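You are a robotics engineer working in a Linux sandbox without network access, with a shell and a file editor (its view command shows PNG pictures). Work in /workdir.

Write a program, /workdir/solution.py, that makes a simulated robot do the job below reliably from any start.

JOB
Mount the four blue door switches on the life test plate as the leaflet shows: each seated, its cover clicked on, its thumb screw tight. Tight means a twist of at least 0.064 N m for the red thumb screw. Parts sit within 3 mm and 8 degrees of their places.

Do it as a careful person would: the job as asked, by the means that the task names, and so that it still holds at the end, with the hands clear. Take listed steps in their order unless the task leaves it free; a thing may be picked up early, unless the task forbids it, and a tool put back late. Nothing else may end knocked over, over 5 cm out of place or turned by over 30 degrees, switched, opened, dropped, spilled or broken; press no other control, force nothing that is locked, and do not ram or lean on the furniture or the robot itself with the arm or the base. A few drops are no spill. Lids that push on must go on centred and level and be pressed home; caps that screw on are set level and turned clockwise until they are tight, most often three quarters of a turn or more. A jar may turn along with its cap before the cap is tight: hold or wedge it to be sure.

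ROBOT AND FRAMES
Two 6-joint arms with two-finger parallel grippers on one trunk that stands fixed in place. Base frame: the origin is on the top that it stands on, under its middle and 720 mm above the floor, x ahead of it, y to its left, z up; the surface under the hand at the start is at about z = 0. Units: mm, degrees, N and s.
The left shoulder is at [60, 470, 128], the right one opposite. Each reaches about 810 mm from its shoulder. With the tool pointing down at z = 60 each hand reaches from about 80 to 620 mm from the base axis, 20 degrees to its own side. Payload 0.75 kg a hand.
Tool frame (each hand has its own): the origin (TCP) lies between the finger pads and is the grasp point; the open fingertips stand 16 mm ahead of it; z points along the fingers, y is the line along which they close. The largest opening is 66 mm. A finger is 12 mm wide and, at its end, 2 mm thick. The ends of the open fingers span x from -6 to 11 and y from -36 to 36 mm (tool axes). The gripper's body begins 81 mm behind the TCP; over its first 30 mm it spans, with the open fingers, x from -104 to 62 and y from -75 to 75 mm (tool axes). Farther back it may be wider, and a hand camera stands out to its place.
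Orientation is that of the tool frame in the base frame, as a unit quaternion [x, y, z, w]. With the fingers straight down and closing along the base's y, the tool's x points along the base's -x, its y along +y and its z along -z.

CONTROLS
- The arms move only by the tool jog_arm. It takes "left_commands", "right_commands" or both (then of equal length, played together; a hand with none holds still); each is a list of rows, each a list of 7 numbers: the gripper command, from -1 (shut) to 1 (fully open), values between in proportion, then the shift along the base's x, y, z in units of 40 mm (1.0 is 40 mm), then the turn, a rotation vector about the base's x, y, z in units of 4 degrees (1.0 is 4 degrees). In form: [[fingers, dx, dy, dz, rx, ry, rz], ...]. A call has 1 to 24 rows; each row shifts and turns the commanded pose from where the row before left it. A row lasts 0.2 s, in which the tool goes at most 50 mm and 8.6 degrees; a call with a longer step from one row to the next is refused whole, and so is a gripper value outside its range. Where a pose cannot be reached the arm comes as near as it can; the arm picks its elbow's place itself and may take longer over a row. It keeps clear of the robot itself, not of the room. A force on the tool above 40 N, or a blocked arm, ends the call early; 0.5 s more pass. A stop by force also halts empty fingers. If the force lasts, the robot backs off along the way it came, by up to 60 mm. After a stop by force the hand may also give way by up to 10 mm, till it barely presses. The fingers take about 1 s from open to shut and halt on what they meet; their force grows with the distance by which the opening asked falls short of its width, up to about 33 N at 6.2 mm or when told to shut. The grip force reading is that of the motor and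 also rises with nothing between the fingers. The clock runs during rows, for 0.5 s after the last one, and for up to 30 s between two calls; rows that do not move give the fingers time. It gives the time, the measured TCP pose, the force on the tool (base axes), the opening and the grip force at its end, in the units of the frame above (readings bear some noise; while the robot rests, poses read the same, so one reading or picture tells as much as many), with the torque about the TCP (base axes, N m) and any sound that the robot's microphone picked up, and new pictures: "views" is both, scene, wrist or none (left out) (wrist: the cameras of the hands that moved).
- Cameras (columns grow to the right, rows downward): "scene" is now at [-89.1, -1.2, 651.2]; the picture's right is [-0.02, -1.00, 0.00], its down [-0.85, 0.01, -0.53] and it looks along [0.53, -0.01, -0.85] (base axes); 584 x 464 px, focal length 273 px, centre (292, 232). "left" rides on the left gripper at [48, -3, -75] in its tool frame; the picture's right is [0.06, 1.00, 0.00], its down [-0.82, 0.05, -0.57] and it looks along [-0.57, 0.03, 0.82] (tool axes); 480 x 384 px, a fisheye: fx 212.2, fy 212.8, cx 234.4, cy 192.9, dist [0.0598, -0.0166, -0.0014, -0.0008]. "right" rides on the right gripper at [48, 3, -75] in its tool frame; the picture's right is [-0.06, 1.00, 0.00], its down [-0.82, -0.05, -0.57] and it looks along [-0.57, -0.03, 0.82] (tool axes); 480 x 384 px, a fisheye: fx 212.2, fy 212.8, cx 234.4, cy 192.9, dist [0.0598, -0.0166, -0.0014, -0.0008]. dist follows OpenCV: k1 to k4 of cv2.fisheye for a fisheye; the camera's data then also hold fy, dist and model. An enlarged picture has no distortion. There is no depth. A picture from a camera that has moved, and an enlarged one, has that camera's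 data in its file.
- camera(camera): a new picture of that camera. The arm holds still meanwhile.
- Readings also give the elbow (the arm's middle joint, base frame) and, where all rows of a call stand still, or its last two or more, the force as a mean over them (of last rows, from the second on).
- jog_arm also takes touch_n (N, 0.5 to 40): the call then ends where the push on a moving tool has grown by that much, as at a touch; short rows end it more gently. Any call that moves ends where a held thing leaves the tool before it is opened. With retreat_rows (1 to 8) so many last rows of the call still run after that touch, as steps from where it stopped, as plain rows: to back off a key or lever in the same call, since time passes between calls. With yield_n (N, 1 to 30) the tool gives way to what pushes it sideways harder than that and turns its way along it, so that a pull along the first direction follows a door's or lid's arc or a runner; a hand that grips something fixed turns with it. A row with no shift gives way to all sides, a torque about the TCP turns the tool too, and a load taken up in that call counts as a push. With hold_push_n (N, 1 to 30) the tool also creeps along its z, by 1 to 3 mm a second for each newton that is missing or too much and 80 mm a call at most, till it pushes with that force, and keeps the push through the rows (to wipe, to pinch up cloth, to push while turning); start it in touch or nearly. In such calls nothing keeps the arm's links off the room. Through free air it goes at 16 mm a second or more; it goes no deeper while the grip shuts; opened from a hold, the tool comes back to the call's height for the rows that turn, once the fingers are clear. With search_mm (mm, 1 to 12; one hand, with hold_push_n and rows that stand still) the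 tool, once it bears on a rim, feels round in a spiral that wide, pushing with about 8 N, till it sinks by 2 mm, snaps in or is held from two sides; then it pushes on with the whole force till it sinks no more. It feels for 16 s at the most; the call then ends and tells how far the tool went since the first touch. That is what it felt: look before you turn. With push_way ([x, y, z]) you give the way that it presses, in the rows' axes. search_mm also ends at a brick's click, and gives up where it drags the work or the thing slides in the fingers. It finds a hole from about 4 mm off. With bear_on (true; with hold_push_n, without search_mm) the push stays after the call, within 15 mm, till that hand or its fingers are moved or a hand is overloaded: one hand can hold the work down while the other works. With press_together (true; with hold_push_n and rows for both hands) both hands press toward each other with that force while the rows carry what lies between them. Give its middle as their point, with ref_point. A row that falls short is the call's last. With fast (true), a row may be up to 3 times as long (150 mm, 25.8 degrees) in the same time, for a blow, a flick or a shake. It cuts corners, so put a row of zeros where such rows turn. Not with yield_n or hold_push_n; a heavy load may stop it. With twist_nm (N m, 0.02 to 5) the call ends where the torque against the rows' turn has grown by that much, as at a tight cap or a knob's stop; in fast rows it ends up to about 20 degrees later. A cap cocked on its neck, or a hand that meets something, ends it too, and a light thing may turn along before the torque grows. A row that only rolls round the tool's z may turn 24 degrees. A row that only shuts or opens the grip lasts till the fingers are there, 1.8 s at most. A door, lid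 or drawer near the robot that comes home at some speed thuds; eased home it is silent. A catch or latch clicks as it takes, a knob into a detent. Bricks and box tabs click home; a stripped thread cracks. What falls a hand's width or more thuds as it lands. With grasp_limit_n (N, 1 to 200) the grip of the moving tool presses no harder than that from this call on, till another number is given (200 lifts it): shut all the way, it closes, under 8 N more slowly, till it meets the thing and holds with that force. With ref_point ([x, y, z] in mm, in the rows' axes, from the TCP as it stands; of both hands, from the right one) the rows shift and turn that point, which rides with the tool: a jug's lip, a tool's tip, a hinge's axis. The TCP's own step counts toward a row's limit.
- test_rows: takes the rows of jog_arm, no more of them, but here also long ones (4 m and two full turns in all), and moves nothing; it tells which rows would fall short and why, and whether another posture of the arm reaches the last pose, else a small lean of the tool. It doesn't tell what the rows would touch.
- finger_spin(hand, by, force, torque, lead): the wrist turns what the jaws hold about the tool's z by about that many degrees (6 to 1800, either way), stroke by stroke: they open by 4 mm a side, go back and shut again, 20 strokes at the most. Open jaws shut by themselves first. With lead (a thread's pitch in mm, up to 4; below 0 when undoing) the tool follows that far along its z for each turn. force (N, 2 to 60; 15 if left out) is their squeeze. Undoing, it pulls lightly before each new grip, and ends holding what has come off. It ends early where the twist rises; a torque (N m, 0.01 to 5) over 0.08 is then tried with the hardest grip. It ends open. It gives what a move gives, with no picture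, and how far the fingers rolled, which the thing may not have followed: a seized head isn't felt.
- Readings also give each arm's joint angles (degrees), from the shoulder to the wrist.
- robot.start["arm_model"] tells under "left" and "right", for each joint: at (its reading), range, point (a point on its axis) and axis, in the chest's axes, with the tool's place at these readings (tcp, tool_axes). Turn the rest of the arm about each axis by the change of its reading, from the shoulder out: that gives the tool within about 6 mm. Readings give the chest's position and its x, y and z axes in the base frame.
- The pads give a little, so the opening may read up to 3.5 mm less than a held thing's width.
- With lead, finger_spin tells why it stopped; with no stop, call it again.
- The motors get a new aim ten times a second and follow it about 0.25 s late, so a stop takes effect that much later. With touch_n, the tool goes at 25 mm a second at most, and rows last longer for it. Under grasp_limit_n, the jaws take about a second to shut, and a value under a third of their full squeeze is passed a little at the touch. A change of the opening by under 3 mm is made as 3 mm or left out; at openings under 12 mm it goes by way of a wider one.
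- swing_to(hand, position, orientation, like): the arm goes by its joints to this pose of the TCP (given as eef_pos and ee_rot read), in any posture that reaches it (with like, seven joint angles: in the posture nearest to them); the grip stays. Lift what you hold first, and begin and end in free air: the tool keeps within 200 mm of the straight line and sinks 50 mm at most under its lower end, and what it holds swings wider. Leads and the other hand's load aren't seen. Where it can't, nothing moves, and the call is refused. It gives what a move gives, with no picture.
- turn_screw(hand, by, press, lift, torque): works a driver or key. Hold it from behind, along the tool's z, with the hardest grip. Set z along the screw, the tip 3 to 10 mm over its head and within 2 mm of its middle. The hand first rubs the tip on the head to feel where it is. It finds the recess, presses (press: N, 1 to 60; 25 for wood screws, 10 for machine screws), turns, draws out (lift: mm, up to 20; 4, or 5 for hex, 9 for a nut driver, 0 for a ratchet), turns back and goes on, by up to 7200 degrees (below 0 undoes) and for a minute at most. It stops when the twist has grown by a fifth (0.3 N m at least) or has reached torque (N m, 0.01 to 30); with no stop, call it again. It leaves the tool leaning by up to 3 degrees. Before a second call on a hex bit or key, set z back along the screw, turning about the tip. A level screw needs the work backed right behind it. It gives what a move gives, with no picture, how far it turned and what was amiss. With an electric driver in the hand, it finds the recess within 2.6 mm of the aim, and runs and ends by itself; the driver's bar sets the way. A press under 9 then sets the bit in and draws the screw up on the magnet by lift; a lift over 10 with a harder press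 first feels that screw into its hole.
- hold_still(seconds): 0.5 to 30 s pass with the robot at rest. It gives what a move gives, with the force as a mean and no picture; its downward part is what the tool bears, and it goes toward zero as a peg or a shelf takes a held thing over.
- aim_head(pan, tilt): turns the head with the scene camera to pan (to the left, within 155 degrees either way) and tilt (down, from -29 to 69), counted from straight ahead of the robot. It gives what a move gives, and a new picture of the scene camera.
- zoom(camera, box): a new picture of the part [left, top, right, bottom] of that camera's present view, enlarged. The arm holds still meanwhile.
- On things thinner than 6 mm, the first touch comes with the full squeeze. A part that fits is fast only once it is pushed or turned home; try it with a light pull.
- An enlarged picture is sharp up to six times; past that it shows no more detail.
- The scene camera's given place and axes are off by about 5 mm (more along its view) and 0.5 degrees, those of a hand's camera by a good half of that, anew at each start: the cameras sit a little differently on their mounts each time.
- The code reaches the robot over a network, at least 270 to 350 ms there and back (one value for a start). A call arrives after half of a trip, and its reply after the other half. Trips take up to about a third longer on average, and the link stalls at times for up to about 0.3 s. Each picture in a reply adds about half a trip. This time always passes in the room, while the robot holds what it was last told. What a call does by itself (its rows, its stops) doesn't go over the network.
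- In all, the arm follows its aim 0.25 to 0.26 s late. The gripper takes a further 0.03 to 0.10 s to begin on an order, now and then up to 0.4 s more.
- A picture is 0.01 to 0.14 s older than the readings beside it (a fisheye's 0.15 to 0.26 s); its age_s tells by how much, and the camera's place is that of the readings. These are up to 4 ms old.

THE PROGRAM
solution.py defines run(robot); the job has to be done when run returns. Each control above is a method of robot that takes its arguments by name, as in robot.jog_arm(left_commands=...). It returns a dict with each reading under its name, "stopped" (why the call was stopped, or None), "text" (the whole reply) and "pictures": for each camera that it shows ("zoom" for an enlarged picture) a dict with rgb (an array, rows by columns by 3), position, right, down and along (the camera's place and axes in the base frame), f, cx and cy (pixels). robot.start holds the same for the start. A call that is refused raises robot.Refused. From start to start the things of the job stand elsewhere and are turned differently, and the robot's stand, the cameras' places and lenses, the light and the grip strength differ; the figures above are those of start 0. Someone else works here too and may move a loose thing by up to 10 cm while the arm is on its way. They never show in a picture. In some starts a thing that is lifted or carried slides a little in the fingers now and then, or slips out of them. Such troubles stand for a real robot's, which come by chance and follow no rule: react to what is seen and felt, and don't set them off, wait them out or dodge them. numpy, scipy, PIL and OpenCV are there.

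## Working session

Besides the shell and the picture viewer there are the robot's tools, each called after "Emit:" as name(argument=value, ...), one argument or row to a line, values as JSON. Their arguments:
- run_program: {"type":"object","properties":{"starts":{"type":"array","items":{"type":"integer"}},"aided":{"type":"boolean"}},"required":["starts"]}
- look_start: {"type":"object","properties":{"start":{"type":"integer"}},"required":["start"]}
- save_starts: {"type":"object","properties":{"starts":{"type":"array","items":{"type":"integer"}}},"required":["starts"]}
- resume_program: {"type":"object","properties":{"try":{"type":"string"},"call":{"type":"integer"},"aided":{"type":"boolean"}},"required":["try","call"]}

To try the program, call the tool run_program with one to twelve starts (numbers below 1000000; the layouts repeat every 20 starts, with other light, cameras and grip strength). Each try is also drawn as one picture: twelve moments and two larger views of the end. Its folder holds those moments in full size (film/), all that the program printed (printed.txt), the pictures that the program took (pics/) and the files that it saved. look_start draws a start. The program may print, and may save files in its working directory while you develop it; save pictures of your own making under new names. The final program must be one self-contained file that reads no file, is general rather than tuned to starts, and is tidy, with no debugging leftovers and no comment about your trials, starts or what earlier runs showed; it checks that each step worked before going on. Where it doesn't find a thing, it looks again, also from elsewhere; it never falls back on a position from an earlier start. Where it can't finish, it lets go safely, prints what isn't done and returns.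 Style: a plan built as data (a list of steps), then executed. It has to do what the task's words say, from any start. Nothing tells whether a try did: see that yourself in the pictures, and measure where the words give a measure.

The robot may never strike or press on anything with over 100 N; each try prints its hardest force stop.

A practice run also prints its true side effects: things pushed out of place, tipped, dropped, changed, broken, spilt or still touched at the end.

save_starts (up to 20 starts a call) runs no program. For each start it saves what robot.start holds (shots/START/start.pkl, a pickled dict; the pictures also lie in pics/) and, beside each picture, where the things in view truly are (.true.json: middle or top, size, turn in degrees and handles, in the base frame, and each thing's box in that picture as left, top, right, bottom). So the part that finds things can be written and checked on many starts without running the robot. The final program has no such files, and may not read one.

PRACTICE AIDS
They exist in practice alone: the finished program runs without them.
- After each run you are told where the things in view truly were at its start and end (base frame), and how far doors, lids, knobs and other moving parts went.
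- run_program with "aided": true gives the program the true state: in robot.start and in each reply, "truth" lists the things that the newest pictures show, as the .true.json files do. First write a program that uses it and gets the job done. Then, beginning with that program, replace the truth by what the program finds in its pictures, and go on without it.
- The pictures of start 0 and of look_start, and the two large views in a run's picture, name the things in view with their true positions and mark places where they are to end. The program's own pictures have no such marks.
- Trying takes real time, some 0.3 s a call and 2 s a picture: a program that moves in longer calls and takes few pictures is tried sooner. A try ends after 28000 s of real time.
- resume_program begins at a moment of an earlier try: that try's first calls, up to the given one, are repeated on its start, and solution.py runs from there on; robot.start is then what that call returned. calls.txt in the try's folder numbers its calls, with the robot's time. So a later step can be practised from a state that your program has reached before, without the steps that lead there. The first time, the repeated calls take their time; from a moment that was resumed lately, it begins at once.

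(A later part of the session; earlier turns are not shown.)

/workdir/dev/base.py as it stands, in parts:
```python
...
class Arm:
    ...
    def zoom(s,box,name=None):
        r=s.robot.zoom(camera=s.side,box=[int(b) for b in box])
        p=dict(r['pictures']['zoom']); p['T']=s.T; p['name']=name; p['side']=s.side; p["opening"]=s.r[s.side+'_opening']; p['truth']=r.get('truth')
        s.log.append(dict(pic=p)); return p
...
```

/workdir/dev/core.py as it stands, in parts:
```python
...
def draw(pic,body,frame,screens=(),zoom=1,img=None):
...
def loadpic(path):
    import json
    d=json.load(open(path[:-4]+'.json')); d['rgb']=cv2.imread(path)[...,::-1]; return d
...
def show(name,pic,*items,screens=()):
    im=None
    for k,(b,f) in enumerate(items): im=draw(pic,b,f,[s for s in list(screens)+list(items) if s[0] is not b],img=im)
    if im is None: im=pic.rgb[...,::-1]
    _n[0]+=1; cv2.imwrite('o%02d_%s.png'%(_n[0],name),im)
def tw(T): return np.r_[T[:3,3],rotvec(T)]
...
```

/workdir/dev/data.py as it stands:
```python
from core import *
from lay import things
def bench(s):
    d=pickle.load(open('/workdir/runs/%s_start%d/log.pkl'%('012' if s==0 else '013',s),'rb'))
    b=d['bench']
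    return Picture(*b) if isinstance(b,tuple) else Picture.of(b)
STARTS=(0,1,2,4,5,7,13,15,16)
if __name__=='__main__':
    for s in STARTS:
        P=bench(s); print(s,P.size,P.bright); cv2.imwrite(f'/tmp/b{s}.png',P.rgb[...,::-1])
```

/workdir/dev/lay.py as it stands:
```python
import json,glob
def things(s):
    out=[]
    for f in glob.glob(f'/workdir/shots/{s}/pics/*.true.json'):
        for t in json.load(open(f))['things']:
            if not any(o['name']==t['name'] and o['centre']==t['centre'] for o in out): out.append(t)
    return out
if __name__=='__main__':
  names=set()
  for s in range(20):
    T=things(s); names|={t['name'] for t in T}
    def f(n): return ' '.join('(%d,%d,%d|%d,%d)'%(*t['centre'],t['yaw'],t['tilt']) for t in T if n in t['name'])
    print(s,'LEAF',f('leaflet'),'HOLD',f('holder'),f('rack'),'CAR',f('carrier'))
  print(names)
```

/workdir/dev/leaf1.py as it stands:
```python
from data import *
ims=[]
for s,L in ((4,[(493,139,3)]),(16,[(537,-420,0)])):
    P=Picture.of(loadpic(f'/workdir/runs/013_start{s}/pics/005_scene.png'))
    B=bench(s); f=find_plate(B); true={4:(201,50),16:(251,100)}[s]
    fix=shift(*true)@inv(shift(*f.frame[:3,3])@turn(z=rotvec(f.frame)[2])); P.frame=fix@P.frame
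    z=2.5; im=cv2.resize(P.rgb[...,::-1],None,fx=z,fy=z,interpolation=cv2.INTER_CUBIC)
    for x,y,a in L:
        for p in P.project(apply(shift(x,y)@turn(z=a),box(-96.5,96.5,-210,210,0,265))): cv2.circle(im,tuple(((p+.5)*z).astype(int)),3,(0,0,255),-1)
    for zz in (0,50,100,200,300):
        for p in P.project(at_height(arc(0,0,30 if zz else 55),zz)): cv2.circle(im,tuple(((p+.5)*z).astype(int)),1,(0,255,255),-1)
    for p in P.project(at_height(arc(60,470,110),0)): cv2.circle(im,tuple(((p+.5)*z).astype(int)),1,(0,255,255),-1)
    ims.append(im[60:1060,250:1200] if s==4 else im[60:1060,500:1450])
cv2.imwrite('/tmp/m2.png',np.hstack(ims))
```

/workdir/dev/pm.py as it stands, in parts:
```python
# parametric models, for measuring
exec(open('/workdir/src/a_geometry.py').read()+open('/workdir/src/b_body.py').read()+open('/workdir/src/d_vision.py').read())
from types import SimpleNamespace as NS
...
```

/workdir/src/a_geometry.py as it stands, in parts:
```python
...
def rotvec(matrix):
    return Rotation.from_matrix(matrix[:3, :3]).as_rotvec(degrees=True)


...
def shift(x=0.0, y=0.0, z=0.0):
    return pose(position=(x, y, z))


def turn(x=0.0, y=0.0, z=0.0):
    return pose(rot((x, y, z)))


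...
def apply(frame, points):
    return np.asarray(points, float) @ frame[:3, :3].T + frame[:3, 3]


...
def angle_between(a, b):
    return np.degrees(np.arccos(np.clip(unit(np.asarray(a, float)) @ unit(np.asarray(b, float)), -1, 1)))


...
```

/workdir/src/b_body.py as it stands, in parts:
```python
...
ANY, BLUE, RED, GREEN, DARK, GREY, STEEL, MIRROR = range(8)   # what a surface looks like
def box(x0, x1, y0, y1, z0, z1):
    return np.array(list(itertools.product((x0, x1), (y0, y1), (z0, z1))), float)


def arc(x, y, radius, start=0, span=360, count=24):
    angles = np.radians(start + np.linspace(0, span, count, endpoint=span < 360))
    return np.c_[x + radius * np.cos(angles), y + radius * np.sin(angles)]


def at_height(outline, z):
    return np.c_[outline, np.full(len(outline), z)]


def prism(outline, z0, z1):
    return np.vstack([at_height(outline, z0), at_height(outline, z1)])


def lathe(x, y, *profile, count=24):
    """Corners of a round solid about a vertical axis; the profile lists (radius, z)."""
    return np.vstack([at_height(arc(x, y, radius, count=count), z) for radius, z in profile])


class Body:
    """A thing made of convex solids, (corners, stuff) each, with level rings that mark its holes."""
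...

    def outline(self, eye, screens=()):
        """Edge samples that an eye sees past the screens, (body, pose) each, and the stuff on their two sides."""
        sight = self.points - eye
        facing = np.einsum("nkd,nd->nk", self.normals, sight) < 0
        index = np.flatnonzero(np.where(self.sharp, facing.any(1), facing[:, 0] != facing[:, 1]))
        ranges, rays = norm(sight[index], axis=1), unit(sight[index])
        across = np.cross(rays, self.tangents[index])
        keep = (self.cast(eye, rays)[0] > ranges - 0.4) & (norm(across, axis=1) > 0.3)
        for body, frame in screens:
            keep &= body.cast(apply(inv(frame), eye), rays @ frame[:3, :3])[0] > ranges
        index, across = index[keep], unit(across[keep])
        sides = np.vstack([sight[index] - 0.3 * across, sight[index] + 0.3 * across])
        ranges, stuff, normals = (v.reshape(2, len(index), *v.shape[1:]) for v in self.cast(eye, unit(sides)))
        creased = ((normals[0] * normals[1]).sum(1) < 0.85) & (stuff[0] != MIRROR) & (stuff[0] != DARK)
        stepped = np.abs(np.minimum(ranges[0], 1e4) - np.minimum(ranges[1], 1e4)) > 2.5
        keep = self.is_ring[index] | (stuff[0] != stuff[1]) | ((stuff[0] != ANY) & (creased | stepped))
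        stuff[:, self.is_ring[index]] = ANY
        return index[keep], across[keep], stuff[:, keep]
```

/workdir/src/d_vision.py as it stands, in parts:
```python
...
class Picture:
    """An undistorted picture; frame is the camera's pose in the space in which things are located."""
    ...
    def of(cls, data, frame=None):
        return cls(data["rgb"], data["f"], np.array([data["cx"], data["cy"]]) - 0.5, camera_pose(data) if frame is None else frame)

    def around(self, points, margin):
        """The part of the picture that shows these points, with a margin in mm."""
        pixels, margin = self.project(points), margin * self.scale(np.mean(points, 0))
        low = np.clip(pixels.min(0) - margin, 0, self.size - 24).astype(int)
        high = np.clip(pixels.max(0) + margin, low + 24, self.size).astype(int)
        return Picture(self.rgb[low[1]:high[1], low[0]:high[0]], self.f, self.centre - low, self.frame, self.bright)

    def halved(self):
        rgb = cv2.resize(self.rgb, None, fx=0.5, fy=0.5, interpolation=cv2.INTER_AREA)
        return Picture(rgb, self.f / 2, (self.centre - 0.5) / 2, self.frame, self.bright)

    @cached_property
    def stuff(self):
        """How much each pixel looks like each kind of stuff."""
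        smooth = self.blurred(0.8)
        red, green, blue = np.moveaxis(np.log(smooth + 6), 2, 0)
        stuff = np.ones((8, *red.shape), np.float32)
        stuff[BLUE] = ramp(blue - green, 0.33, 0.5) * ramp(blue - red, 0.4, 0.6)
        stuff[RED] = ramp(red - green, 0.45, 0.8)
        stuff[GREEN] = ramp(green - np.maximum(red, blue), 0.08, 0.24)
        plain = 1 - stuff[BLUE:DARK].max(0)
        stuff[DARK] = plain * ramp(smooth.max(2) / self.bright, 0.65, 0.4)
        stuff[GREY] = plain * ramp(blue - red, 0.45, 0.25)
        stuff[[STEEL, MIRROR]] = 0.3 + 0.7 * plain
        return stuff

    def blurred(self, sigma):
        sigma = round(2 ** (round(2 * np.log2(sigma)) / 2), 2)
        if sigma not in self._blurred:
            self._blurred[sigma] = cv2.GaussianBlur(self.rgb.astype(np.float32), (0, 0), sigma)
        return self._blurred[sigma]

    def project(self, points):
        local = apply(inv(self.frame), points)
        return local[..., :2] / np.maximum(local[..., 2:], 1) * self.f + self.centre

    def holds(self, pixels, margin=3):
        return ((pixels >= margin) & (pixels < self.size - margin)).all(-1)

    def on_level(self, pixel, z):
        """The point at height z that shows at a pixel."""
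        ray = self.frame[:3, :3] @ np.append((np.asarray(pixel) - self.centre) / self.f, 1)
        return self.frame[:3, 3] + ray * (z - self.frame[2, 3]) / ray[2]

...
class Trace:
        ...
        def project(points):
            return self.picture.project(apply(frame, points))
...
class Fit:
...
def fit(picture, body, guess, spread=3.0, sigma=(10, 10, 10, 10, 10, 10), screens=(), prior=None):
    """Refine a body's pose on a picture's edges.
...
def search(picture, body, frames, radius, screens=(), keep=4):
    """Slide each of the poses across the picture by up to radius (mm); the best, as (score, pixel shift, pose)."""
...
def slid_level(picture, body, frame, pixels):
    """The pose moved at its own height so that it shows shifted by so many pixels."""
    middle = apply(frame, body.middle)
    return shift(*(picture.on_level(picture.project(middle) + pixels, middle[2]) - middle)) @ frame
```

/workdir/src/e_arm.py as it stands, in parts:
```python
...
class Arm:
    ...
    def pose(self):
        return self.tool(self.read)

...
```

View /tmp/m2.png

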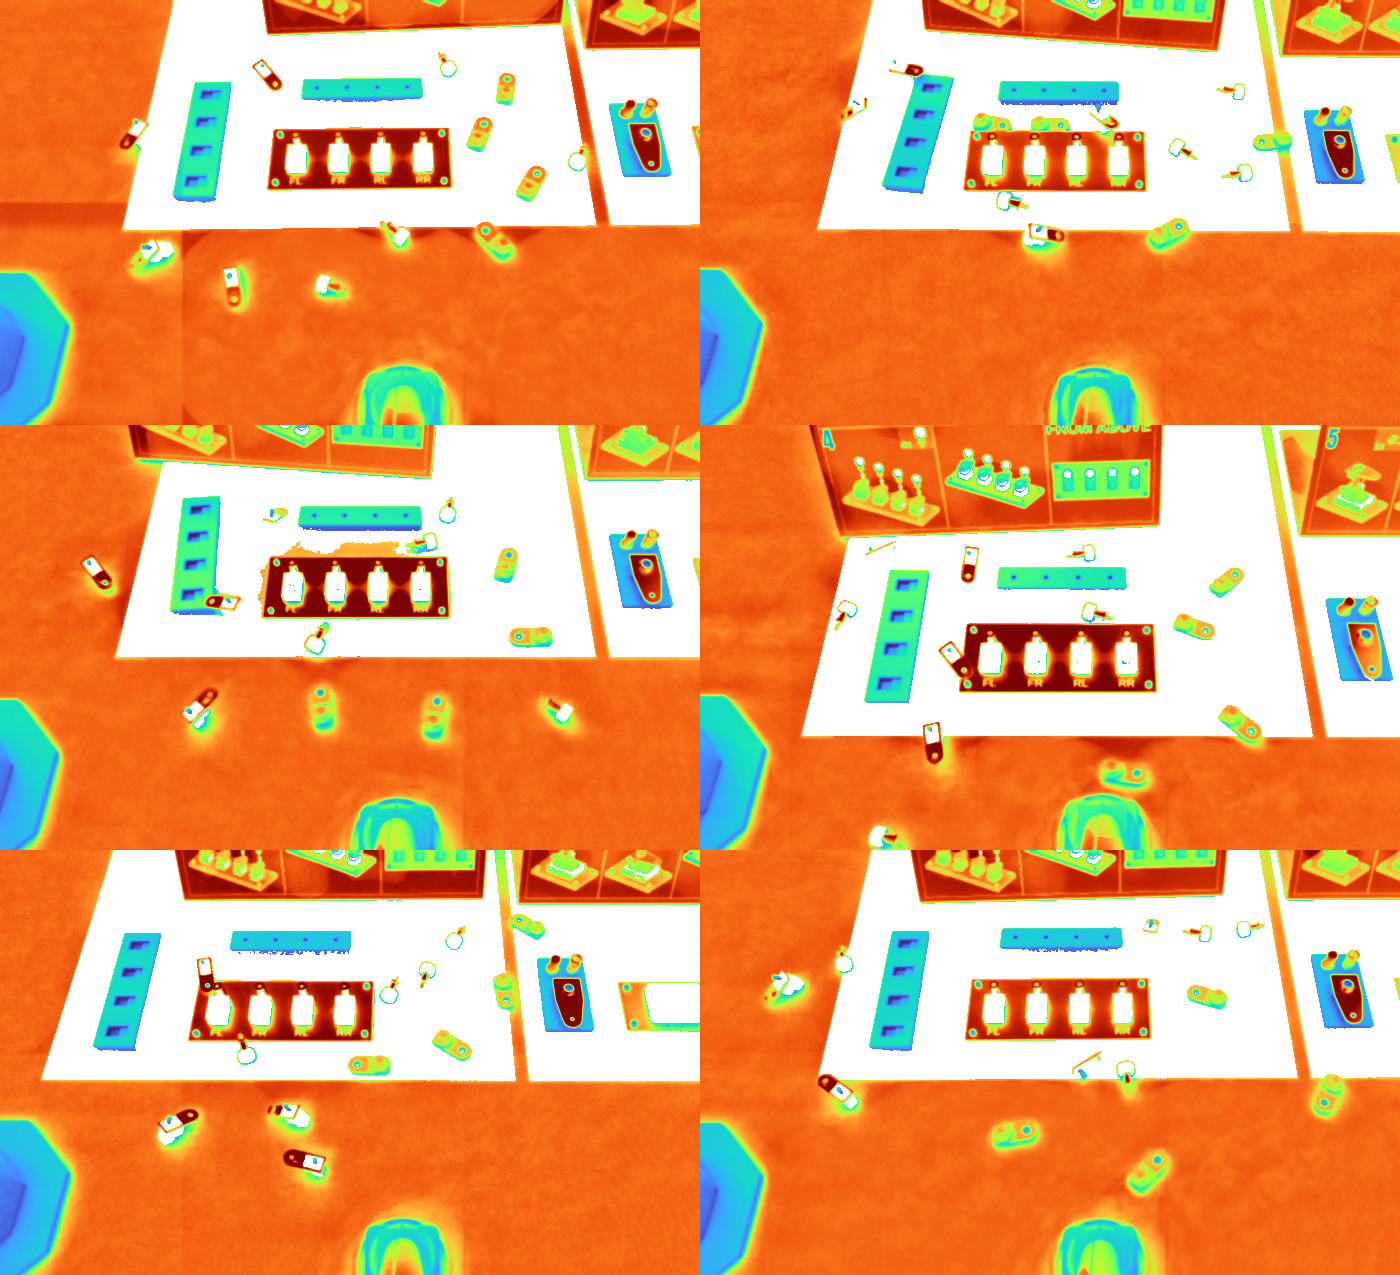

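```bash
cd /workdir/dev; cat >> data.py <<'E'
def whole(s): return Picture.of(loadpic(sorted(_g.glob('/workdir/runs/%s_start%d/pics/*_scene.png'%('012' if s==0 else '013',s)))[-1]))
E
sed -i 's/^from core import \*/from core import *\nimport glob as _g/' data.py
sed -i "s#P=Picture.of(loadpic(f'/workdir/runs/013_start{s}/pics/005_scene.png'))#P=whole(s)#; s#/tmp/m2.png#/tmp/l1.png#" leaf1.py; python3 leaf1.py
```

```text
(no output)
```

View /tmp/l1.png

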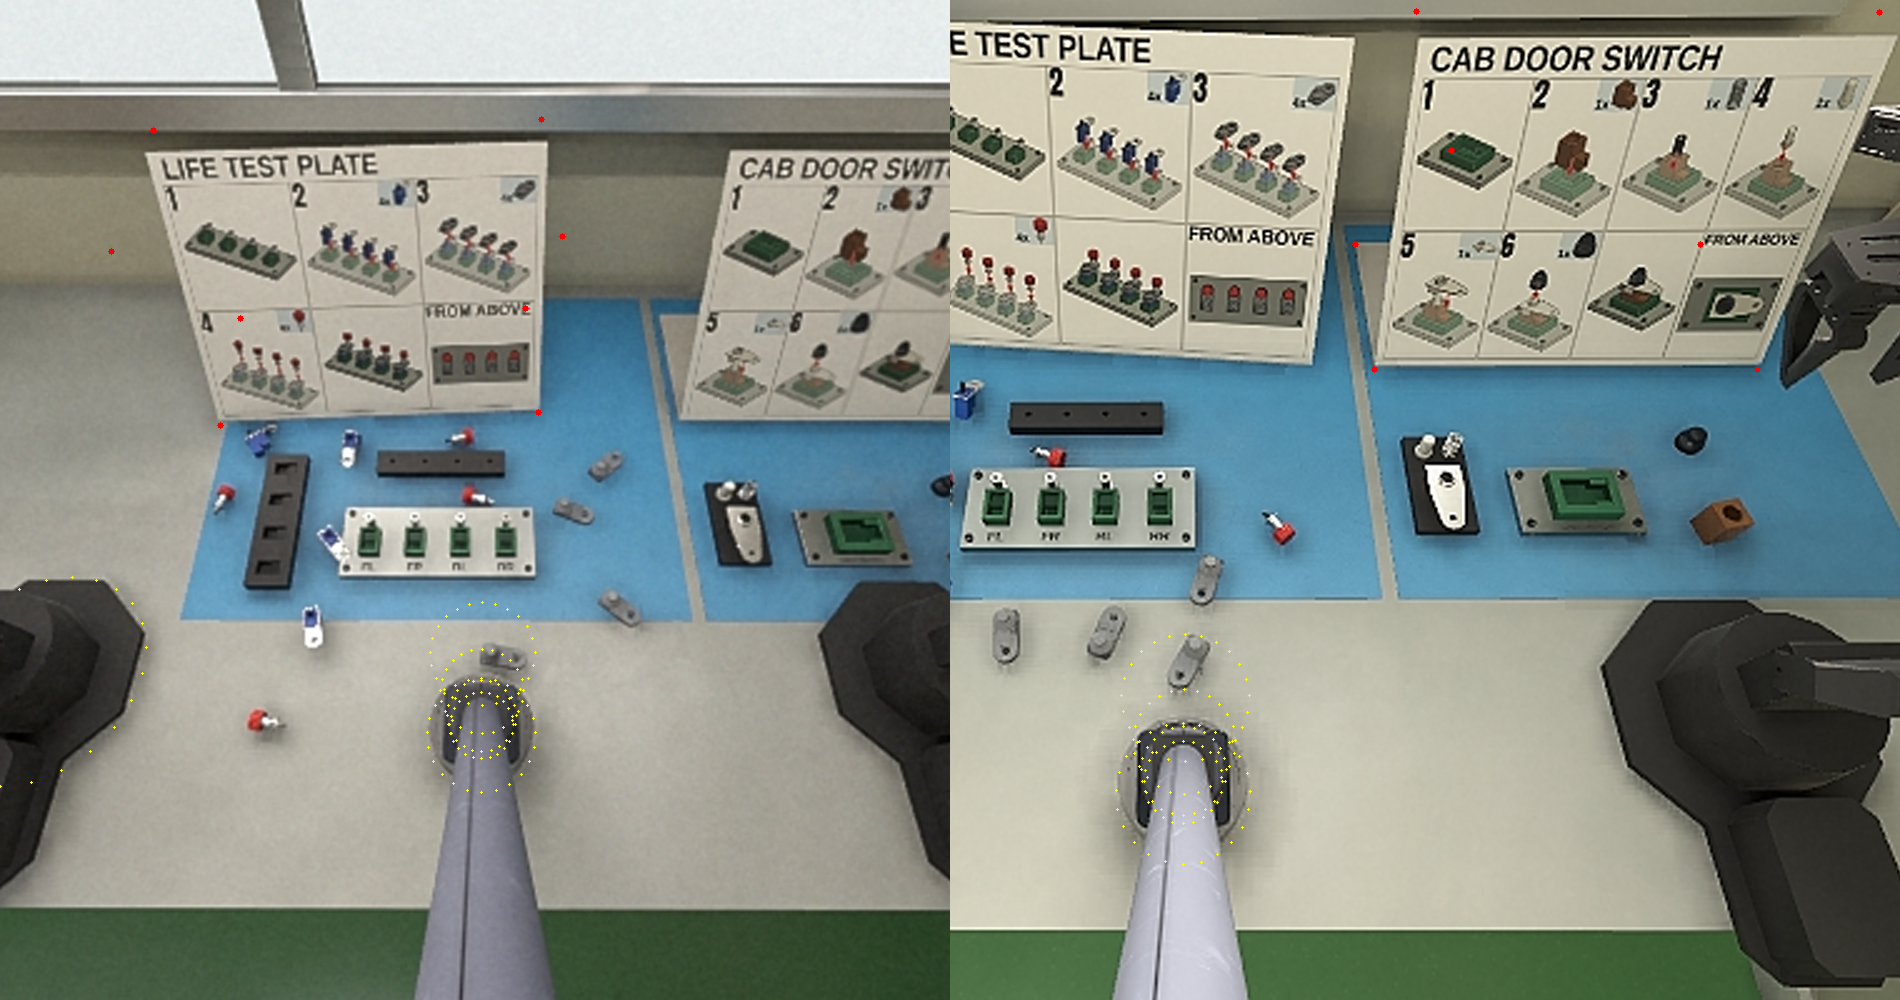

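```bash
cd /workdir/src; python3 - <<'E'
import re
s=open('b_body.py').read()
s=s.replace('''    def outline(self, eye, screens=()):''','''    def distance(self, points, most=30.0):
        """How far each point lies outside, up to most; below zero inside."""
        distances = np.full(len(points), most)
        near = np.flatnonzero((np.abs(points - self.middle) < (self.high - self.low) / 2 + most).all(1))
        for planes in self.planes if len(near) else ():
            distances[near] = np.minimum(distances[near], (points[near] @ planes[:, :3].T + planes[:, 3]).max(1))
        return distances

    def outline(self, eye, screens=()):''')
open('b_body.py','w').write(s)
E
cat > c_models.py <<'E'


# ---------------------------------------------------------------- the things of the job
# A switch, a cover and a station have their origin under the plunger and x toward the screw hole.
# A screw has its origin at the tip and z toward the head. Fixtures have theirs on the bench.

HOLE = 27.5     # from the plunger to the screw hole
STATIONS = {"RR": -78, "RL": -26, "FR": 26, "FL": 78}   # along the plate's y
X, Y, Z = np.eye(3)


@dataclass
class Pinch:
    """Two opposite faces by which a part can be held."""
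    centre: tuple
    axis: np.ndarray
    width: float
    depth: float    # how far the fingertips should reach past the centre


@dataclass(eq=False)
class Kind:
    """One of the three kinds of parts."""
    name: str
    body: Body
    colour: int
    leans: list         # turns from upright in which it may rest; it is set down in the first
    pinches: list       # it is mounted by the first
    home: np.ndarray    # its pose at a station
    most_tilt: float    # of the hand that mounts it
    spins: tuple = (0,)     # turns about its z that leave it the same

    def resting(self, lean):
        """Its pose on the bench with its middle over the origin."""
        frame = pose(rot(lean)) @ shift(*-self.body.middle)
        return shift(z=-apply(frame, self.body.corners)[:, 2].min()) @ frame


def make_switch():
    tab = np.vstack([[[-8.45, -8.5], [-8.45, 8.5]], arc(27.3, 0, 8.5, -90, 180, 11)])
    return Body([(box(-7, 5.35, -6.35, 6.35, 0, 25.1), BLUE),
                 (box(5.35, 8.7, -6.35, 6.35, 9.2, 25.1), BLUE),
                 (box(8.7, 16.4, -6.35, 6.35, 6.8, 25.1), BLUE),
                 (prism(tab, 25.1, 26.4), MIRROR),
                 (box(-7.25, 13.7, -7.15, 7.15, 26.4, 28), BLUE),
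                 (lathe(0, 0, (2.7, 28), (2.7, 39.3), count=16), DARK)],
                [at_height(arc(HOLE, 0, 3.75, count=14), 26.4)])


def make_cover():
    rear = np.vstack([arc(-6.4, 6.5, 4.5, 90, 90, 6), arc(-6.4, -6.5, 4.5, 180, 90, 6), [[14, -11], [14, 11]]])
    front = np.vstack([[[14, -11], [14, 11]], arc(27.25, 0, 11, -90, 180, 13)])
    return Body([(prism(rear, 0, 5.45), GREY),
                 (prism(front, 0, 7.1), GREY),
                 (lathe(0, 0, (9.3, 5.45), (10.7, 9.4), (5.2, 14.7)), GREY),
                 (lathe(0, 0, (5, 14.7), (5, 18.5), count=20), GREY)],
                [at_height(arc(27.4, 0, 5, count=18), 7.1)])


def make_screw():
    return Body([(lathe(0, 0, (1.8, 0), (1.8, 10.5), count=12), STEEL),
                 (lathe(0, 0, (7, 10.5), (7, 12.2)), STEEL),
                 (lathe(0, 0, (4.5, 12.2), (4.5, 24.6), count=16), STEEL),
                 (lathe(0, 0, (9.1, 24.6), (9.95, 25.4), (9.95, 35.8), (9.1, 36.6), count=32), RED)])


def make_plate():
    solids, rings = [(box(-33.6, 53, -111.2, 111.2, 0, 11.7), STEEL)], []
    solids += [(lathe(x, y, (4.1, 11.7), (4.1, 15.9), count=12), DARK) for x in (-25.1, 44.8) for y in (-103, 103)]
    for y in STATIONS.values():
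        loops = [at_height([[x0, y - w], [x1, y - w], [x1, y + w], [x0, y + w]], z) for x0, x1, w, z in (
            (-11.7, 20.75, 11.9, 11.7), (-11.7, 20.75, 11.9, 27.8), (-8.8, 18.6, 8.65, 27.8),
            (-7.3, 17.1, 7.15, 26.3), (-7.3, 17.1, 7.15, 11.7))]
        solids += [(np.vstack([loop[[k, (k + 1) % 4]] for loop in loops]), GREEN) for k in range(4)]
        solids += [(box(5.9, 17.1, y - 7.15, y + 7.15, 11.7, 19.7), GREEN),
                   (lathe(HOLE, y, (5.15, 11.7), (5.15, 38.2), count=16), MIRROR)]
        rings.append(at_height(arc(HOLE, y, 3.25, count=12), 38.2))
    return Body(solids, rings, spacing=2)


def make_fingers(opening):
    """The ends of both fingers, in the tool frame."""
    wedge = np.vstack([box(-1.7, 8.4, 0, 1.6, 16, 16), box(-16.2, 15.7, 3.95, 20.5, -24, -24)])[::2] + [0, opening / 2, 0]
    return Body([(wedge * [1, side, 1], DARK) for side in (1, -1)])


SWITCH = Kind("switch", make_switch(), BLUE, [(0, 29, 0), (0, 0, 0), (85, 0, 0), (-85, 0, 0), (0, 159, 0)],
              [Pinch((6, 0, 25.7), Y, 17, 7.7), Pinch((13.7, 0, 25.7), X, 44.3, 5)], shift(-0.5, 0, 13.3), 21)
COVER = Kind("cover", make_cover(), GREY, [(0, 0, 0), (90, 0, 0), (-90, 0, 0), (0, 161, 0)],
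             [Pinch((9, 0, 5), Y, 22, 3.8), Pinch((13.7, 0, 4.5), X, 49.2, 3.3)], shift(-0.5, 0, 37.3), 11)
SCREW = Kind("screw", make_screw(), RED, [(0, -90, 0), (0, -73, 0), (0, 180, 0)],
             [Pinch((0, 0, 30.6), Y, 20, 5), Pinch((0, 0, 18.3), Z, 36.6, 5)], shift(HOLE, 0, 37.5), 61, tuple(range(0, 360, 15)))
KINDS = (SWITCH, COVER, SCREW)

PLATE = make_plate()
HOLDER = Body([(box(-16, 16, -80, 80, 0, 16), DARK)], spacing=3)
CARRIER = Body([(box(-25, 25, -88, 88, 0, 16), DARK)], spacing=3)
LEAFLET = Body([(np.vstack([box(0, 153, -210, 210, 0, 0), box(153, 153, -210, 210, 265, 265)]), STEEL)], spacing=10)
POLE = Body([(lathe(0, 0, (53, 0), (53, 8)), DARK), (box(-32, 32, -37, 37, 0, 90), DARK), (lathe(0, 0, (20, 0), (20, 560)), DARK)])
ARM_BASE = Body([(lathe(0, 0, (110, 0), (110, 20)), DARK), (lathe(0, 0, (75, 0), (75, 150)), DARK)])
E
cat > f_survey.py <<'E'


# ---------------------------------------------------------------- finding things on the bench

BENCH = box(-10, 560, -340, 480, 0, 40)     # where the things of the job may lie
LEVEL = (30, 30, 0.05, 0.05, 0.05, 20)      # how freely a thing that stands on the bench is fitted
LYING = (30, 30, 2, 8, 8, 20)               # and one that may lean on something


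def sharp_picture(robot, whole, focal=1200.0):
    """One sharp picture of the bench, put together from enlarged ones that are exposed alike."""
    corners = np.clip(whole.project(BENCH), 0, whole.size - 1).round()
    low, high = corners.min(0), corners.max(0)
    factor = focal / whole.f
    tile = (whole.size / factor).astype(int)
    counts = np.ceil((high - low) / (tile - 2)).astype(int)
    centre = (whole.centre - low) * factor
    canvas = np.zeros((*((high - low - 2) * factor).astype(int)[::-1], 3), np.uint8)
    for corner in itertools.product(*(np.linspace(a, b - size, n) for a, b, size, n in zip(low, high, tile, counts))):
        left, top = np.clip(np.round(corner), 0, whole.size - tile).astype(int).tolist()
        right, bottom = left + int(tile[0]), top + int(tile[1])
        part = Picture.of(robot.zoom(camera="scene", box=[left, top, right, bottom])["pictures"]["zoom"])
        small = cv2.resize(part.rgb, (right - left, bottom - top), interpolation=cv2.INTER_AREA)
        gain = np.median((whole.rgb[top:bottom, left:right] + 1.0) / (small + 1.0), axis=(0, 1)).astype(np.float32)
        warp = np.c_[np.eye(2) * focal / part.f, centre - part.centre * focal / part.f]
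        cv2.warpAffine(np.clip(part.rgb * gain, 0, 255).astype(np.uint8), warp, canvas.shape[1::-1], canvas,
                       borderMode=cv2.BORDER_TRANSPARENT)
    return Picture(canvas, focal, centre, part.frame)


def locate(picture, body, guesses, radius, sigma=LEVEL, keep=3, screens=()):
    """The best fit of a body that lies within radius of one of the guessed poses, at about that pose's height."""
    view = picture.around(np.vstack([apply(guess, body.bounds) for guess in guesses]), radius + 8)
    fits = [fit(view, body, slid_level(view, body, guess, pixels), sigma=sigma, screens=screens)
            for _, pixels, guess in search(view, body, guesses, radius, screens, keep)]
    return max(fits, key=lambda found: found.quality, default=Fit(guesses[0]))


def spots(picture, likeness, z, least):
    """Places at height z around which the picture is most like something, the likeliest first."""
    scale = picture.scale(picture.on_level(picture.size / 2, z))
    density = cv2.GaussianBlur(likeness.astype(np.float32), (0, 0), 5.5 * scale)
    places = []
    peaks = np.argwhere((density == cv2.dilate(density, np.ones((9, 9)))) & (density > least))
    for v, u in sorted(peaks, key=lambda peak: -density[tuple(peak)]):
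        place = picture.on_level((u, v), z)
        if (BENCH[0, :2] - 60 < place[:2]).all() and (place[:2] < BENCH[-1, :2] + 60).all():
            if all(norm(place - other) > 20 for other in places):
                places.append(place)
    return places


def find_plate(picture):
    """The plate shows as four green sockets in a row."""
    small = picture.halved()
    greens = spots(small, small.stuff[GREEN], 22, 0.45)[:16]
    fits = [Fit(np.eye(4))]
    for a, b in itertools.permutations(greens, 2):
        inner = [min(norm(a + (b - a) * share - other) for other in greens) for share in (1 / 3, 2 / 3)]
        if abs(norm(a - b) - np.ptp(list(STATIONS.values()))) < 16 and max(inner) < 14:
            guess = shift(*(a + b)[:2] / 2) @ turn(z=np.degrees(np.arctan2(*(a - b)[1::-1])) - 90) @ shift(x=-2)
            fits.append(locate(picture, PLATE, [guess @ turn(z=yaw) for yaw in (-3, 0, 3)], 14, (30, 30, 8, 0.3, 0.3, 20), keep=1))
    return max(fits, key=lambda found: found.quality)


def find_leaflets(picture, plate):
    """The leaflets stand in a row behind the plate."""
    leaflets = []
    fits = [locate(picture, LEAFLET, [plate @ shift(210, y) @ turn(z=yaw) for yaw in range(-12, 13, 3)], 110, (30, 30, 3, 0.5, 1, 20), keep=2)
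            for y in range(-640, 300, 160)]
    for found in sorted(fits, key=lambda found: -found.quality):
        if found.quality > 0.35 and all(gap(found.frame, other)[0] > 300 for _, other in leaflets):
            leaflets.append((LEAFLET, found.frame))
    return leaflets


def find_blocks(picture, known):
    """The black blocks on the bench: the screw holder, the switch carrier and trays of other jobs."""
    small = picture.halved()
    dark = (small.shade < 0.55) & (small.stuff[BLUE] < 0.5) & (small.stuff[GREEN] < 0.5) & (small.stuff[RED] < 0.5) & ~small.covered(known)
    dark = cv2.morphologyEx(dark.astype(np.uint8), cv2.MORPH_OPEN, np.ones((5, 5)))
    blocks = []
    for contour in cv2.findContours(dark, cv2.RETR_EXTERNAL, cv2.CHAIN_APPROX_SIMPLE)[0]:
        outline = np.array([small.on_level(pixel, 12)[:2] for pixel in contour[:, 0]], np.float32)
        middle, (width, length), yaw = cv2.minAreaRect(outline)
        if width > length:
            width, length, yaw = length, width, yaw + 90
        if width < 25 or length < 70 or not small.holds(contour[:, 0]).all():
            continue
        guess = shift(*middle) @ turn(z=yaw)
        found, body = max(((locate(picture, body, [guess @ turn(z=a) for a in (-4, 0, 4)], 16, keep=1), body) for body in (HOLDER, CARRIER)),
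                          key=lambda item: item[0].quality)
        tray = Body([(box(-width / 2, width / 2, -length / 2, length / 2, 0, 30), DARK)])
        blocks.append((body, found.frame) if found.quality > 0.55 else (tray, guess))
    return blocks


def rest_poses(kind, place, step=15):
    return [shift(*place) @ turn(z=yaw) @ kind.resting(lean) for lean in kind.leans
            for yaw in range(0, 360, 360 if len(kind.spins) > 1 and lean[1] % 180 == 0 else step)]


def find_parts(picture, kind, count, known):
    """Poses of up to count loose parts of a kind, among the known things."""
    small = picture.halved()
    likeness = small.stuff[kind.colour] * ~small.covered([thing for thing in known if kind.colour == GREY or thing[0] is LEAFLET])
    if kind.colour == GREY:
        likeness *= (0.45 < small.shade) & (small.shade < 0.9)
    fits = []
    for place in spots(small, likeness, kind.body.middle[2], 0.45 if kind.colour == GREY else 0.2)[:count + 8]:
        if all(norm(apply(found.frame, kind.body.middle) - place) > 22 or found.quality < 0.5 for found in fits):
            fits.append(locate(picture, kind.body, rest_poses(kind, place * (1, 1, 0)), 20, LYING, 4, near(known, place, 50)))
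    return fits
E
python3 - <<'E'
s=open('/workdir/src/d_vision.py').read()
s=s.replace('''    def blurred(self, sigma):''','''    @cached_property
    def shade(self):
        """How bright each pixel is, compared with the bare bench around it."""
        brightness, plain = self.blurred(1.0).mean(2), self.stuff[GREY] > 0.5
        usual = np.median(brightness[plain]) if plain.any() else self.bright
        bench = cv2.medianBlur(np.where(plain & (brightness > 0.6 * usual), brightness, usual).astype(np.uint8), 61)
        return brightness / np.maximum(bench, 1)

    def covered(self, things):
        """The pixels in which these things, (body, pose) each, should show."""
        mask = np.zeros(self.rgb.shape[:2], np.uint8)
        for body, frame in things:
            for corners in body.solids:
                if apply(inv(self.frame) @ frame, corners)[:, 2].min() > 10:
                    cv2.fillConvexPoly(mask, cv2.convexHull(self.project(apply(frame, corners)).round().astype(np.int32)), 1)
        return cv2.dilate(mask, np.ones((5, 5))) > 0

    def blurred(self, sigma):''')
open('/workdir/src/d_vision.py','w').write(s)
s=open('/workdir/src/b_body.py').read()
s+='''

def near(things, point, reach):
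    """Those of the things, (body, pose) each, that come within reach of a point."""
    return [(body, frame) for body, frame in things if body.distance(apply(inv(frame), [point]), reach)[0] < reach]
'''
open('/workdir/src/b_body.py','w').write(s)
E
cd ../dev; cat > sv1.py <<'E'
from data import *
TRUE={0:(301,50),1:(301,50),2:(301,50),15:(301,50),4:(201,50),5:(201,50),7:(301,150),13:(251,50),16:(251,100)}
for s in [int(a) for a in sys.argv[1:]] or STARTS:
    t=time.time(); B=bench(s); W=whole(s); f=find_plate(B); F=shift(*TRUE[s])
    fix=F@inv(shift(*f.frame[:3,3])@turn(z=rotvec(f.frame)[2])); B.frame=fix@B.frame; W.frame=fix@W.frame
    t1=time.time(); L=find_leaflets(W,F); t2=time.time()
    known=[(PLATE,F),(POLE,shift()),(ARM_BASE,shift(60,470)),(ARM_BASE,shift(60,-470))]+L
    K=find_blocks(B,known); known+=K; t3=time.time()
    print('==',s,'plate %.2f'%f.quality,'leaf',[tw(x[1])[[0,1,5]].round().tolist() for x in L],'blocks',[({id(HOLDER):'H',id(CARRIER):'C'}.get(id(b),(b.high-b.low).round().tolist()),tw(x)[[0,1,5]].round().tolist()) for b,x in K])
    T=things(s); im=None
    for b,x in known[:1]+known[4:]: im=draw(B,b,x,img=im)
    for kind in (SWITCH,SCREW,COVER):
        out=[]
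        for r in find_parts(B,kind,4,known):
            c=apply(r.frame,{'switch':(14,0,14),'cover':(13.5,0,8),'screw':(0,0,18.5)}[kind.name])
            tr=[x for x in T if x['name'].endswith(kind.name) and norm(c-x['centre'])<15 and x['name']!='boot tip']
            out.append('%.2f'%r.quality+'(%d,%d|t%d)'%(c[0],c[1],angle_between(r.frame[:3,2],UP))+('e%.0f/t%d'%(norm(c-tr[0]['centre']),tr[0]['tilt']) if tr else ''))
            if r.quality>.4: im=draw(B,kind.body,r.frame,img=im); known.append((kind.body,r.frame))
        print(' ',kind.name,' '.join(out))
    print('  times %.1f %.1f %.1f %.1f'%(t1-t,t2-t1,t3-t2,time.time()-t3)); cv2.imwrite(f'/tmp/sv{s}.png',im)
E
export OMP_NUM_THREADS=1; python3 sv1.py
```

```text
== 0 plate 0.69 leaf [[539.0, -22.0, 2.0], [498.0, -473.0, -1.0]] blocks [([64.0, 118.0, 30.0], [332.0, -302.0, 90.0]), ('C', [343.0, 250.0, 90.0])]
  switch 0.71(180,287|t28)e1/t29 0.67(338,333|t0)e1/t0 0.62(152,189|t156)e15/t29 0.61(440,179|t28)e1/t29
  screw 0.75(315,-226|t89)e3/t90 0.69(210,9|t89)e2/t90 0.62(141,76|t90)e1/t90 0.74(467,-62|t91)e3/t90
  cover 0.39(296,-402|t75) 0.79(200,-108|t0)e1/t0 0.76(277,-161|t0)e1/t0 0.41(177,282|t166) 0.81(424,-143|t0)e3/t0 0.09(343,330|t157) 0.45(147,188|t7) 0.66(562,-236|t98) 0.55(141,185|t166) 0.51(31,372|t161) 0.35(-14,377|t91) 0.25(140,77|t161)
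  times 1.0 1.1 0.5 14.8
== 1 plate 0.80 leaf [[524.0, 38.0, -4.0], [498.0, -473.0, -1.0]] blocks [([66.0, 120.0, 30.0], [330.0, -300.0, 90.0]), ('C', [357.0, 227.0, 84.0])]
  switch 0.77(383,310|t28)e2/t29 0.60(445,254|t0)e2/t0 0.59(361,-11|t14)e8/t18 0.64(205,62|t29)e2/t29
  screw 0.60(250,98|t89)e1/t90 0.69(292,-173|t90)e1/t90 0.65(324,-112|t90)e1/t90 0.67(423,-179|t84)e1/t90
  cover 0.49(310,-385|t156) 0.79(214,-87|t2)e1/t0 0.87(345,-227|t1)e1/t0 0.38(330,-223|t93) 0.80(370,136|t1)e2/t0 0.31(486,-241|t87) 0.32(564,-241|t87) 0.70(-8,-41|t90) 0.31(430,-241|t87) 0.56(32,-374|t1) 0.70(103,-380|t162) 0.66(16,-35|t92)
  times 1.0 1.1 0.5 15.9
== 2 plate 0.70 leaf [[518.0, 163.0, -4.0], [497.0, -474.0, -1.0]] blocks [([66.0, 121.0, 30.0], [331.0, -302.0, 90.0]), ('C', [364.0, 256.0, 95.0])]
  switch 0.69(412,160|t28)e0/t29 0.58(282,209|t14)e4/t14 0.41(151,213|t1)e1/t0 0.76(329,373|t27)e2/t29
  screw 0.75(242,92|t90)e1/t90 0.79(436,-67|t88)e2/t90 0.77(153,-175|t90)e1/t90 0.62(377,-29|t87)e2/t90
  cover 0.37(324,-389|t161) 0.68(157,85|t0)e1/t0 0.81(348,-138|t0)e1/t0 0.86(243,-158|t1)e1/t0 0.42(140,217|t154) 0.32(487,-257|t97) 0.31(153,-176|t162) 0.54(532,347|t156) 0.31(559,-243|t159) 0.64(139,-40|t162)e7/t0 0.80(-5,-45|t92)
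  times 0.9 1.0 0.5 15.5
== 4 plate 0.75 leaf [[403.0, 133.0, 3.0], [397.0, -472.0, -0.0]] blocks [([66.0, 118.0, 30.0], [232.0, -302.0, 90.0]), ('C', [242.0, 241.0, 90.0])]
  switch 0.69(354,275|t86)e3/t85 0.63(110,182|t34)e12/t0 0.78(206,170|t25)e4/t21 0.70(340,164|t28)e1/t29
  screw 0.63(8,214|t89)e1/t90 0.61(264,313|t90)e2/t90 0.66(269,4|t82)e1/t90 0.72(357,28|t86)e2/t90
  cover 0.44(209,-387|t158) 0.82(131,-154|t1)e1/t0 0.77(320,-157|t1)e1/t0 0.81(254,-111|t1)e1/t0 0.36(317,119|t156) 0.37(317,119|t156) 0.27(100,180|t82) 0.80(74,-22|t160)e2/t0 0.82(131,-154|t1)e1/t0 0.36(417,-267|t89) 0.31(557,-243|t87) 0.33(2,210|t95)
  times 1.1 0.8 0.4 14.5
== 5 plate 0.80 leaf [[425.0, 104.0, -4.0], [398.0, -472.0, -0.0]] blocks [([65.0, 118.0, 30.0], [234.0, -302.0, 90.0]), ('C', [244.0, 250.0, 90.0]), ([41.0, 82.0, 30.0], [315.0, 89.0, 1.0])]
  switch 0.81(368,174|t28)e1/t29 0.73(299,403|t28)e1/t29 0.83(289,178|t29)e2/t29 0.70(44,108|t3)e1/t0
  screw 0.78(99,-149|t89)e2/t90 0.69(148,-29|t84)e2/t90 0.68(187,328|t89)e1/t90 0.70(285,11|t90)e1/t90
  cover 0.83(348,-195|t1)e3/t0 0.53(225,-388|t161) 0.53(225,-388|t162) 0.40(50,111|t153) 0.32(425,-243|t85) 0.36(47,117|t1) 0.50(297,397|t87) 0.77(251,-115|t0)e2/t0 0.47(-9,375|t99) 0.73(101,-379|t162)
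  times 0.8 0.9 0.6 13.7
== 7 plate 0.78 leaf [[506.0, 98.0, 1.0], [498.0, -373.0, -1.0]] blocks [([65.0, 120.0, 30.0], [332.0, -204.0, 90.0]), ('C', [343.0, 349.0, 90.0]), ('H', [419.0, 150.0, 0.0])]
  switch 0.64(170,131|t29)e1/t29 0.64(156,255|t28)e2/t29 0.54(363,253|t25)e6/t18 0.53(111,106|t1)e2/t0
  screw 0.74(258,193|t98)e4/t99 0.75(346,13|t90)e2/t90 0.77(433,-74|t89)e2/t90 0.67(362,-28|t89)e2/t90
  cover 0.74(344,-129|t1)e3/t0 0.49(164,123|t161) 0.25(292,-303|t5) 0.81(453,-170|t0)e2/t0 0.36(296,-367|t158) 0.81(453,-170|t0)e2/t0 0.43(152,255|t4) 0.37(108,105|t90) 0.67(22,-33|t89) 0.43(-10,377|t89) 0.53(98,376|t160)
  times 0.7 0.8 0.7 14.4
== 13 plate 0.00 leaf [[461.0, 70.0, 1.0], [417.0, -462.0, 0.0]] blocks [([46.0, 132.0, 30.0], [497.0, 317.0, 112.0]), ([34.0, 117.0, 30.0], [530.0, -228.0, 91.0])]
  switch 0.65(537,462|t28) 0.67(572,385|t27) 0.76(462,248|t28) 0.44(383,99|t1)
  screw 0.71(351,212|t90) 0.67(385,171|t91)
  cover 0.84(344,-124|t0) 0.45(241,430|t88) 0.81(375,-339|t79) 0.40(378,101|t161) 0.48(537,458|t89) 0.36(284,418|t159) 0.48(288,-316|t161) 0.46(352,433|t158) 0.44(335,-316|t162) 0.64(355,-324|t160) 0.34(347,215|t163) 0.47(392,533|t84)
  times 0.1 0.9 0.4 12.3
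== 15 plate 0.77 leaf [[502.0, 38.0, 2.0], [498.0, -474.0, -1.0]] blocks [([66.0, 121.0, 30.0], [332.0, -302.0, 90.0]), ('C', [344.0, 250.0, 90.0])]
  switch 0.70(246,19|t83)e2/t85 0.77(342,399|t28)e1/t29 0.72(430,-67|t27)e2/t29 0.76(198,299|t1)e2/t0
  screw 0.77(392,334|t90)e1/t90 0.72(214,-31|t88)e2/t90 0.79(439,-204|t89)e4/t90 0.73(430,-129|t87)e3/t90
  cover 0.75(196,-264|t1)e2/t0 0.50(312,-389|t157) 0.72(149,95|t0)e1/t0 0.78(106,-52|t1)e1/t0 0.84(331,-135|t1)e1/t0 0.39(196,299|t91) 0.43(341,395|t89) 0.42(547,-269|t88) 0.27(585,-244|t90) 0.58(195,299|t91) 0.74(-10,-42|t93) 0.44(-6,381|t85)
  times 0.7 0.7 0.4 13.3
== 16 plate 0.78 leaf [[467.0, 68.0, -4.0], [448.0, -423.0, -1.0]] blocks [([66.0, 120.0, 30.0], [283.0, -252.0, 90.0]), ('C', [294.0, 299.0, 90.0]), ([46.0, 90.0, 30.0], [362.0, 136.0, 0.0])]
  switch 0.76(392,225|t29)e1/t29 0.77(386,373|t29)e2/t29 0.57(232,400|t29)e2/t29 0.72(182,238|t0)e1/t0
  screw 0.67(88,314|t90)e1/t90 0.66(241,-89|t89)e2/t90 0.59(321,138|t88)e1/t90 0.65(280,234|t90)e1/t90
  cover 0.40(278,-340|t155) 0.77(131,159|t0)e2/t0 0.76(136,68|t1)e1/t0 0.77(131,159|t0)e2/t0 0.33(230,389|t169) 0.26(183,240|t87) 0.31(224,393|t161) 0.53(464,-213|t96) 0.11(519,-193|t93) 0.53(569,-164|t86) 1.00(602,-161|t93) 0.47(558,-162|t87)
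  times 0.9 1.2 0.8 13.7
```

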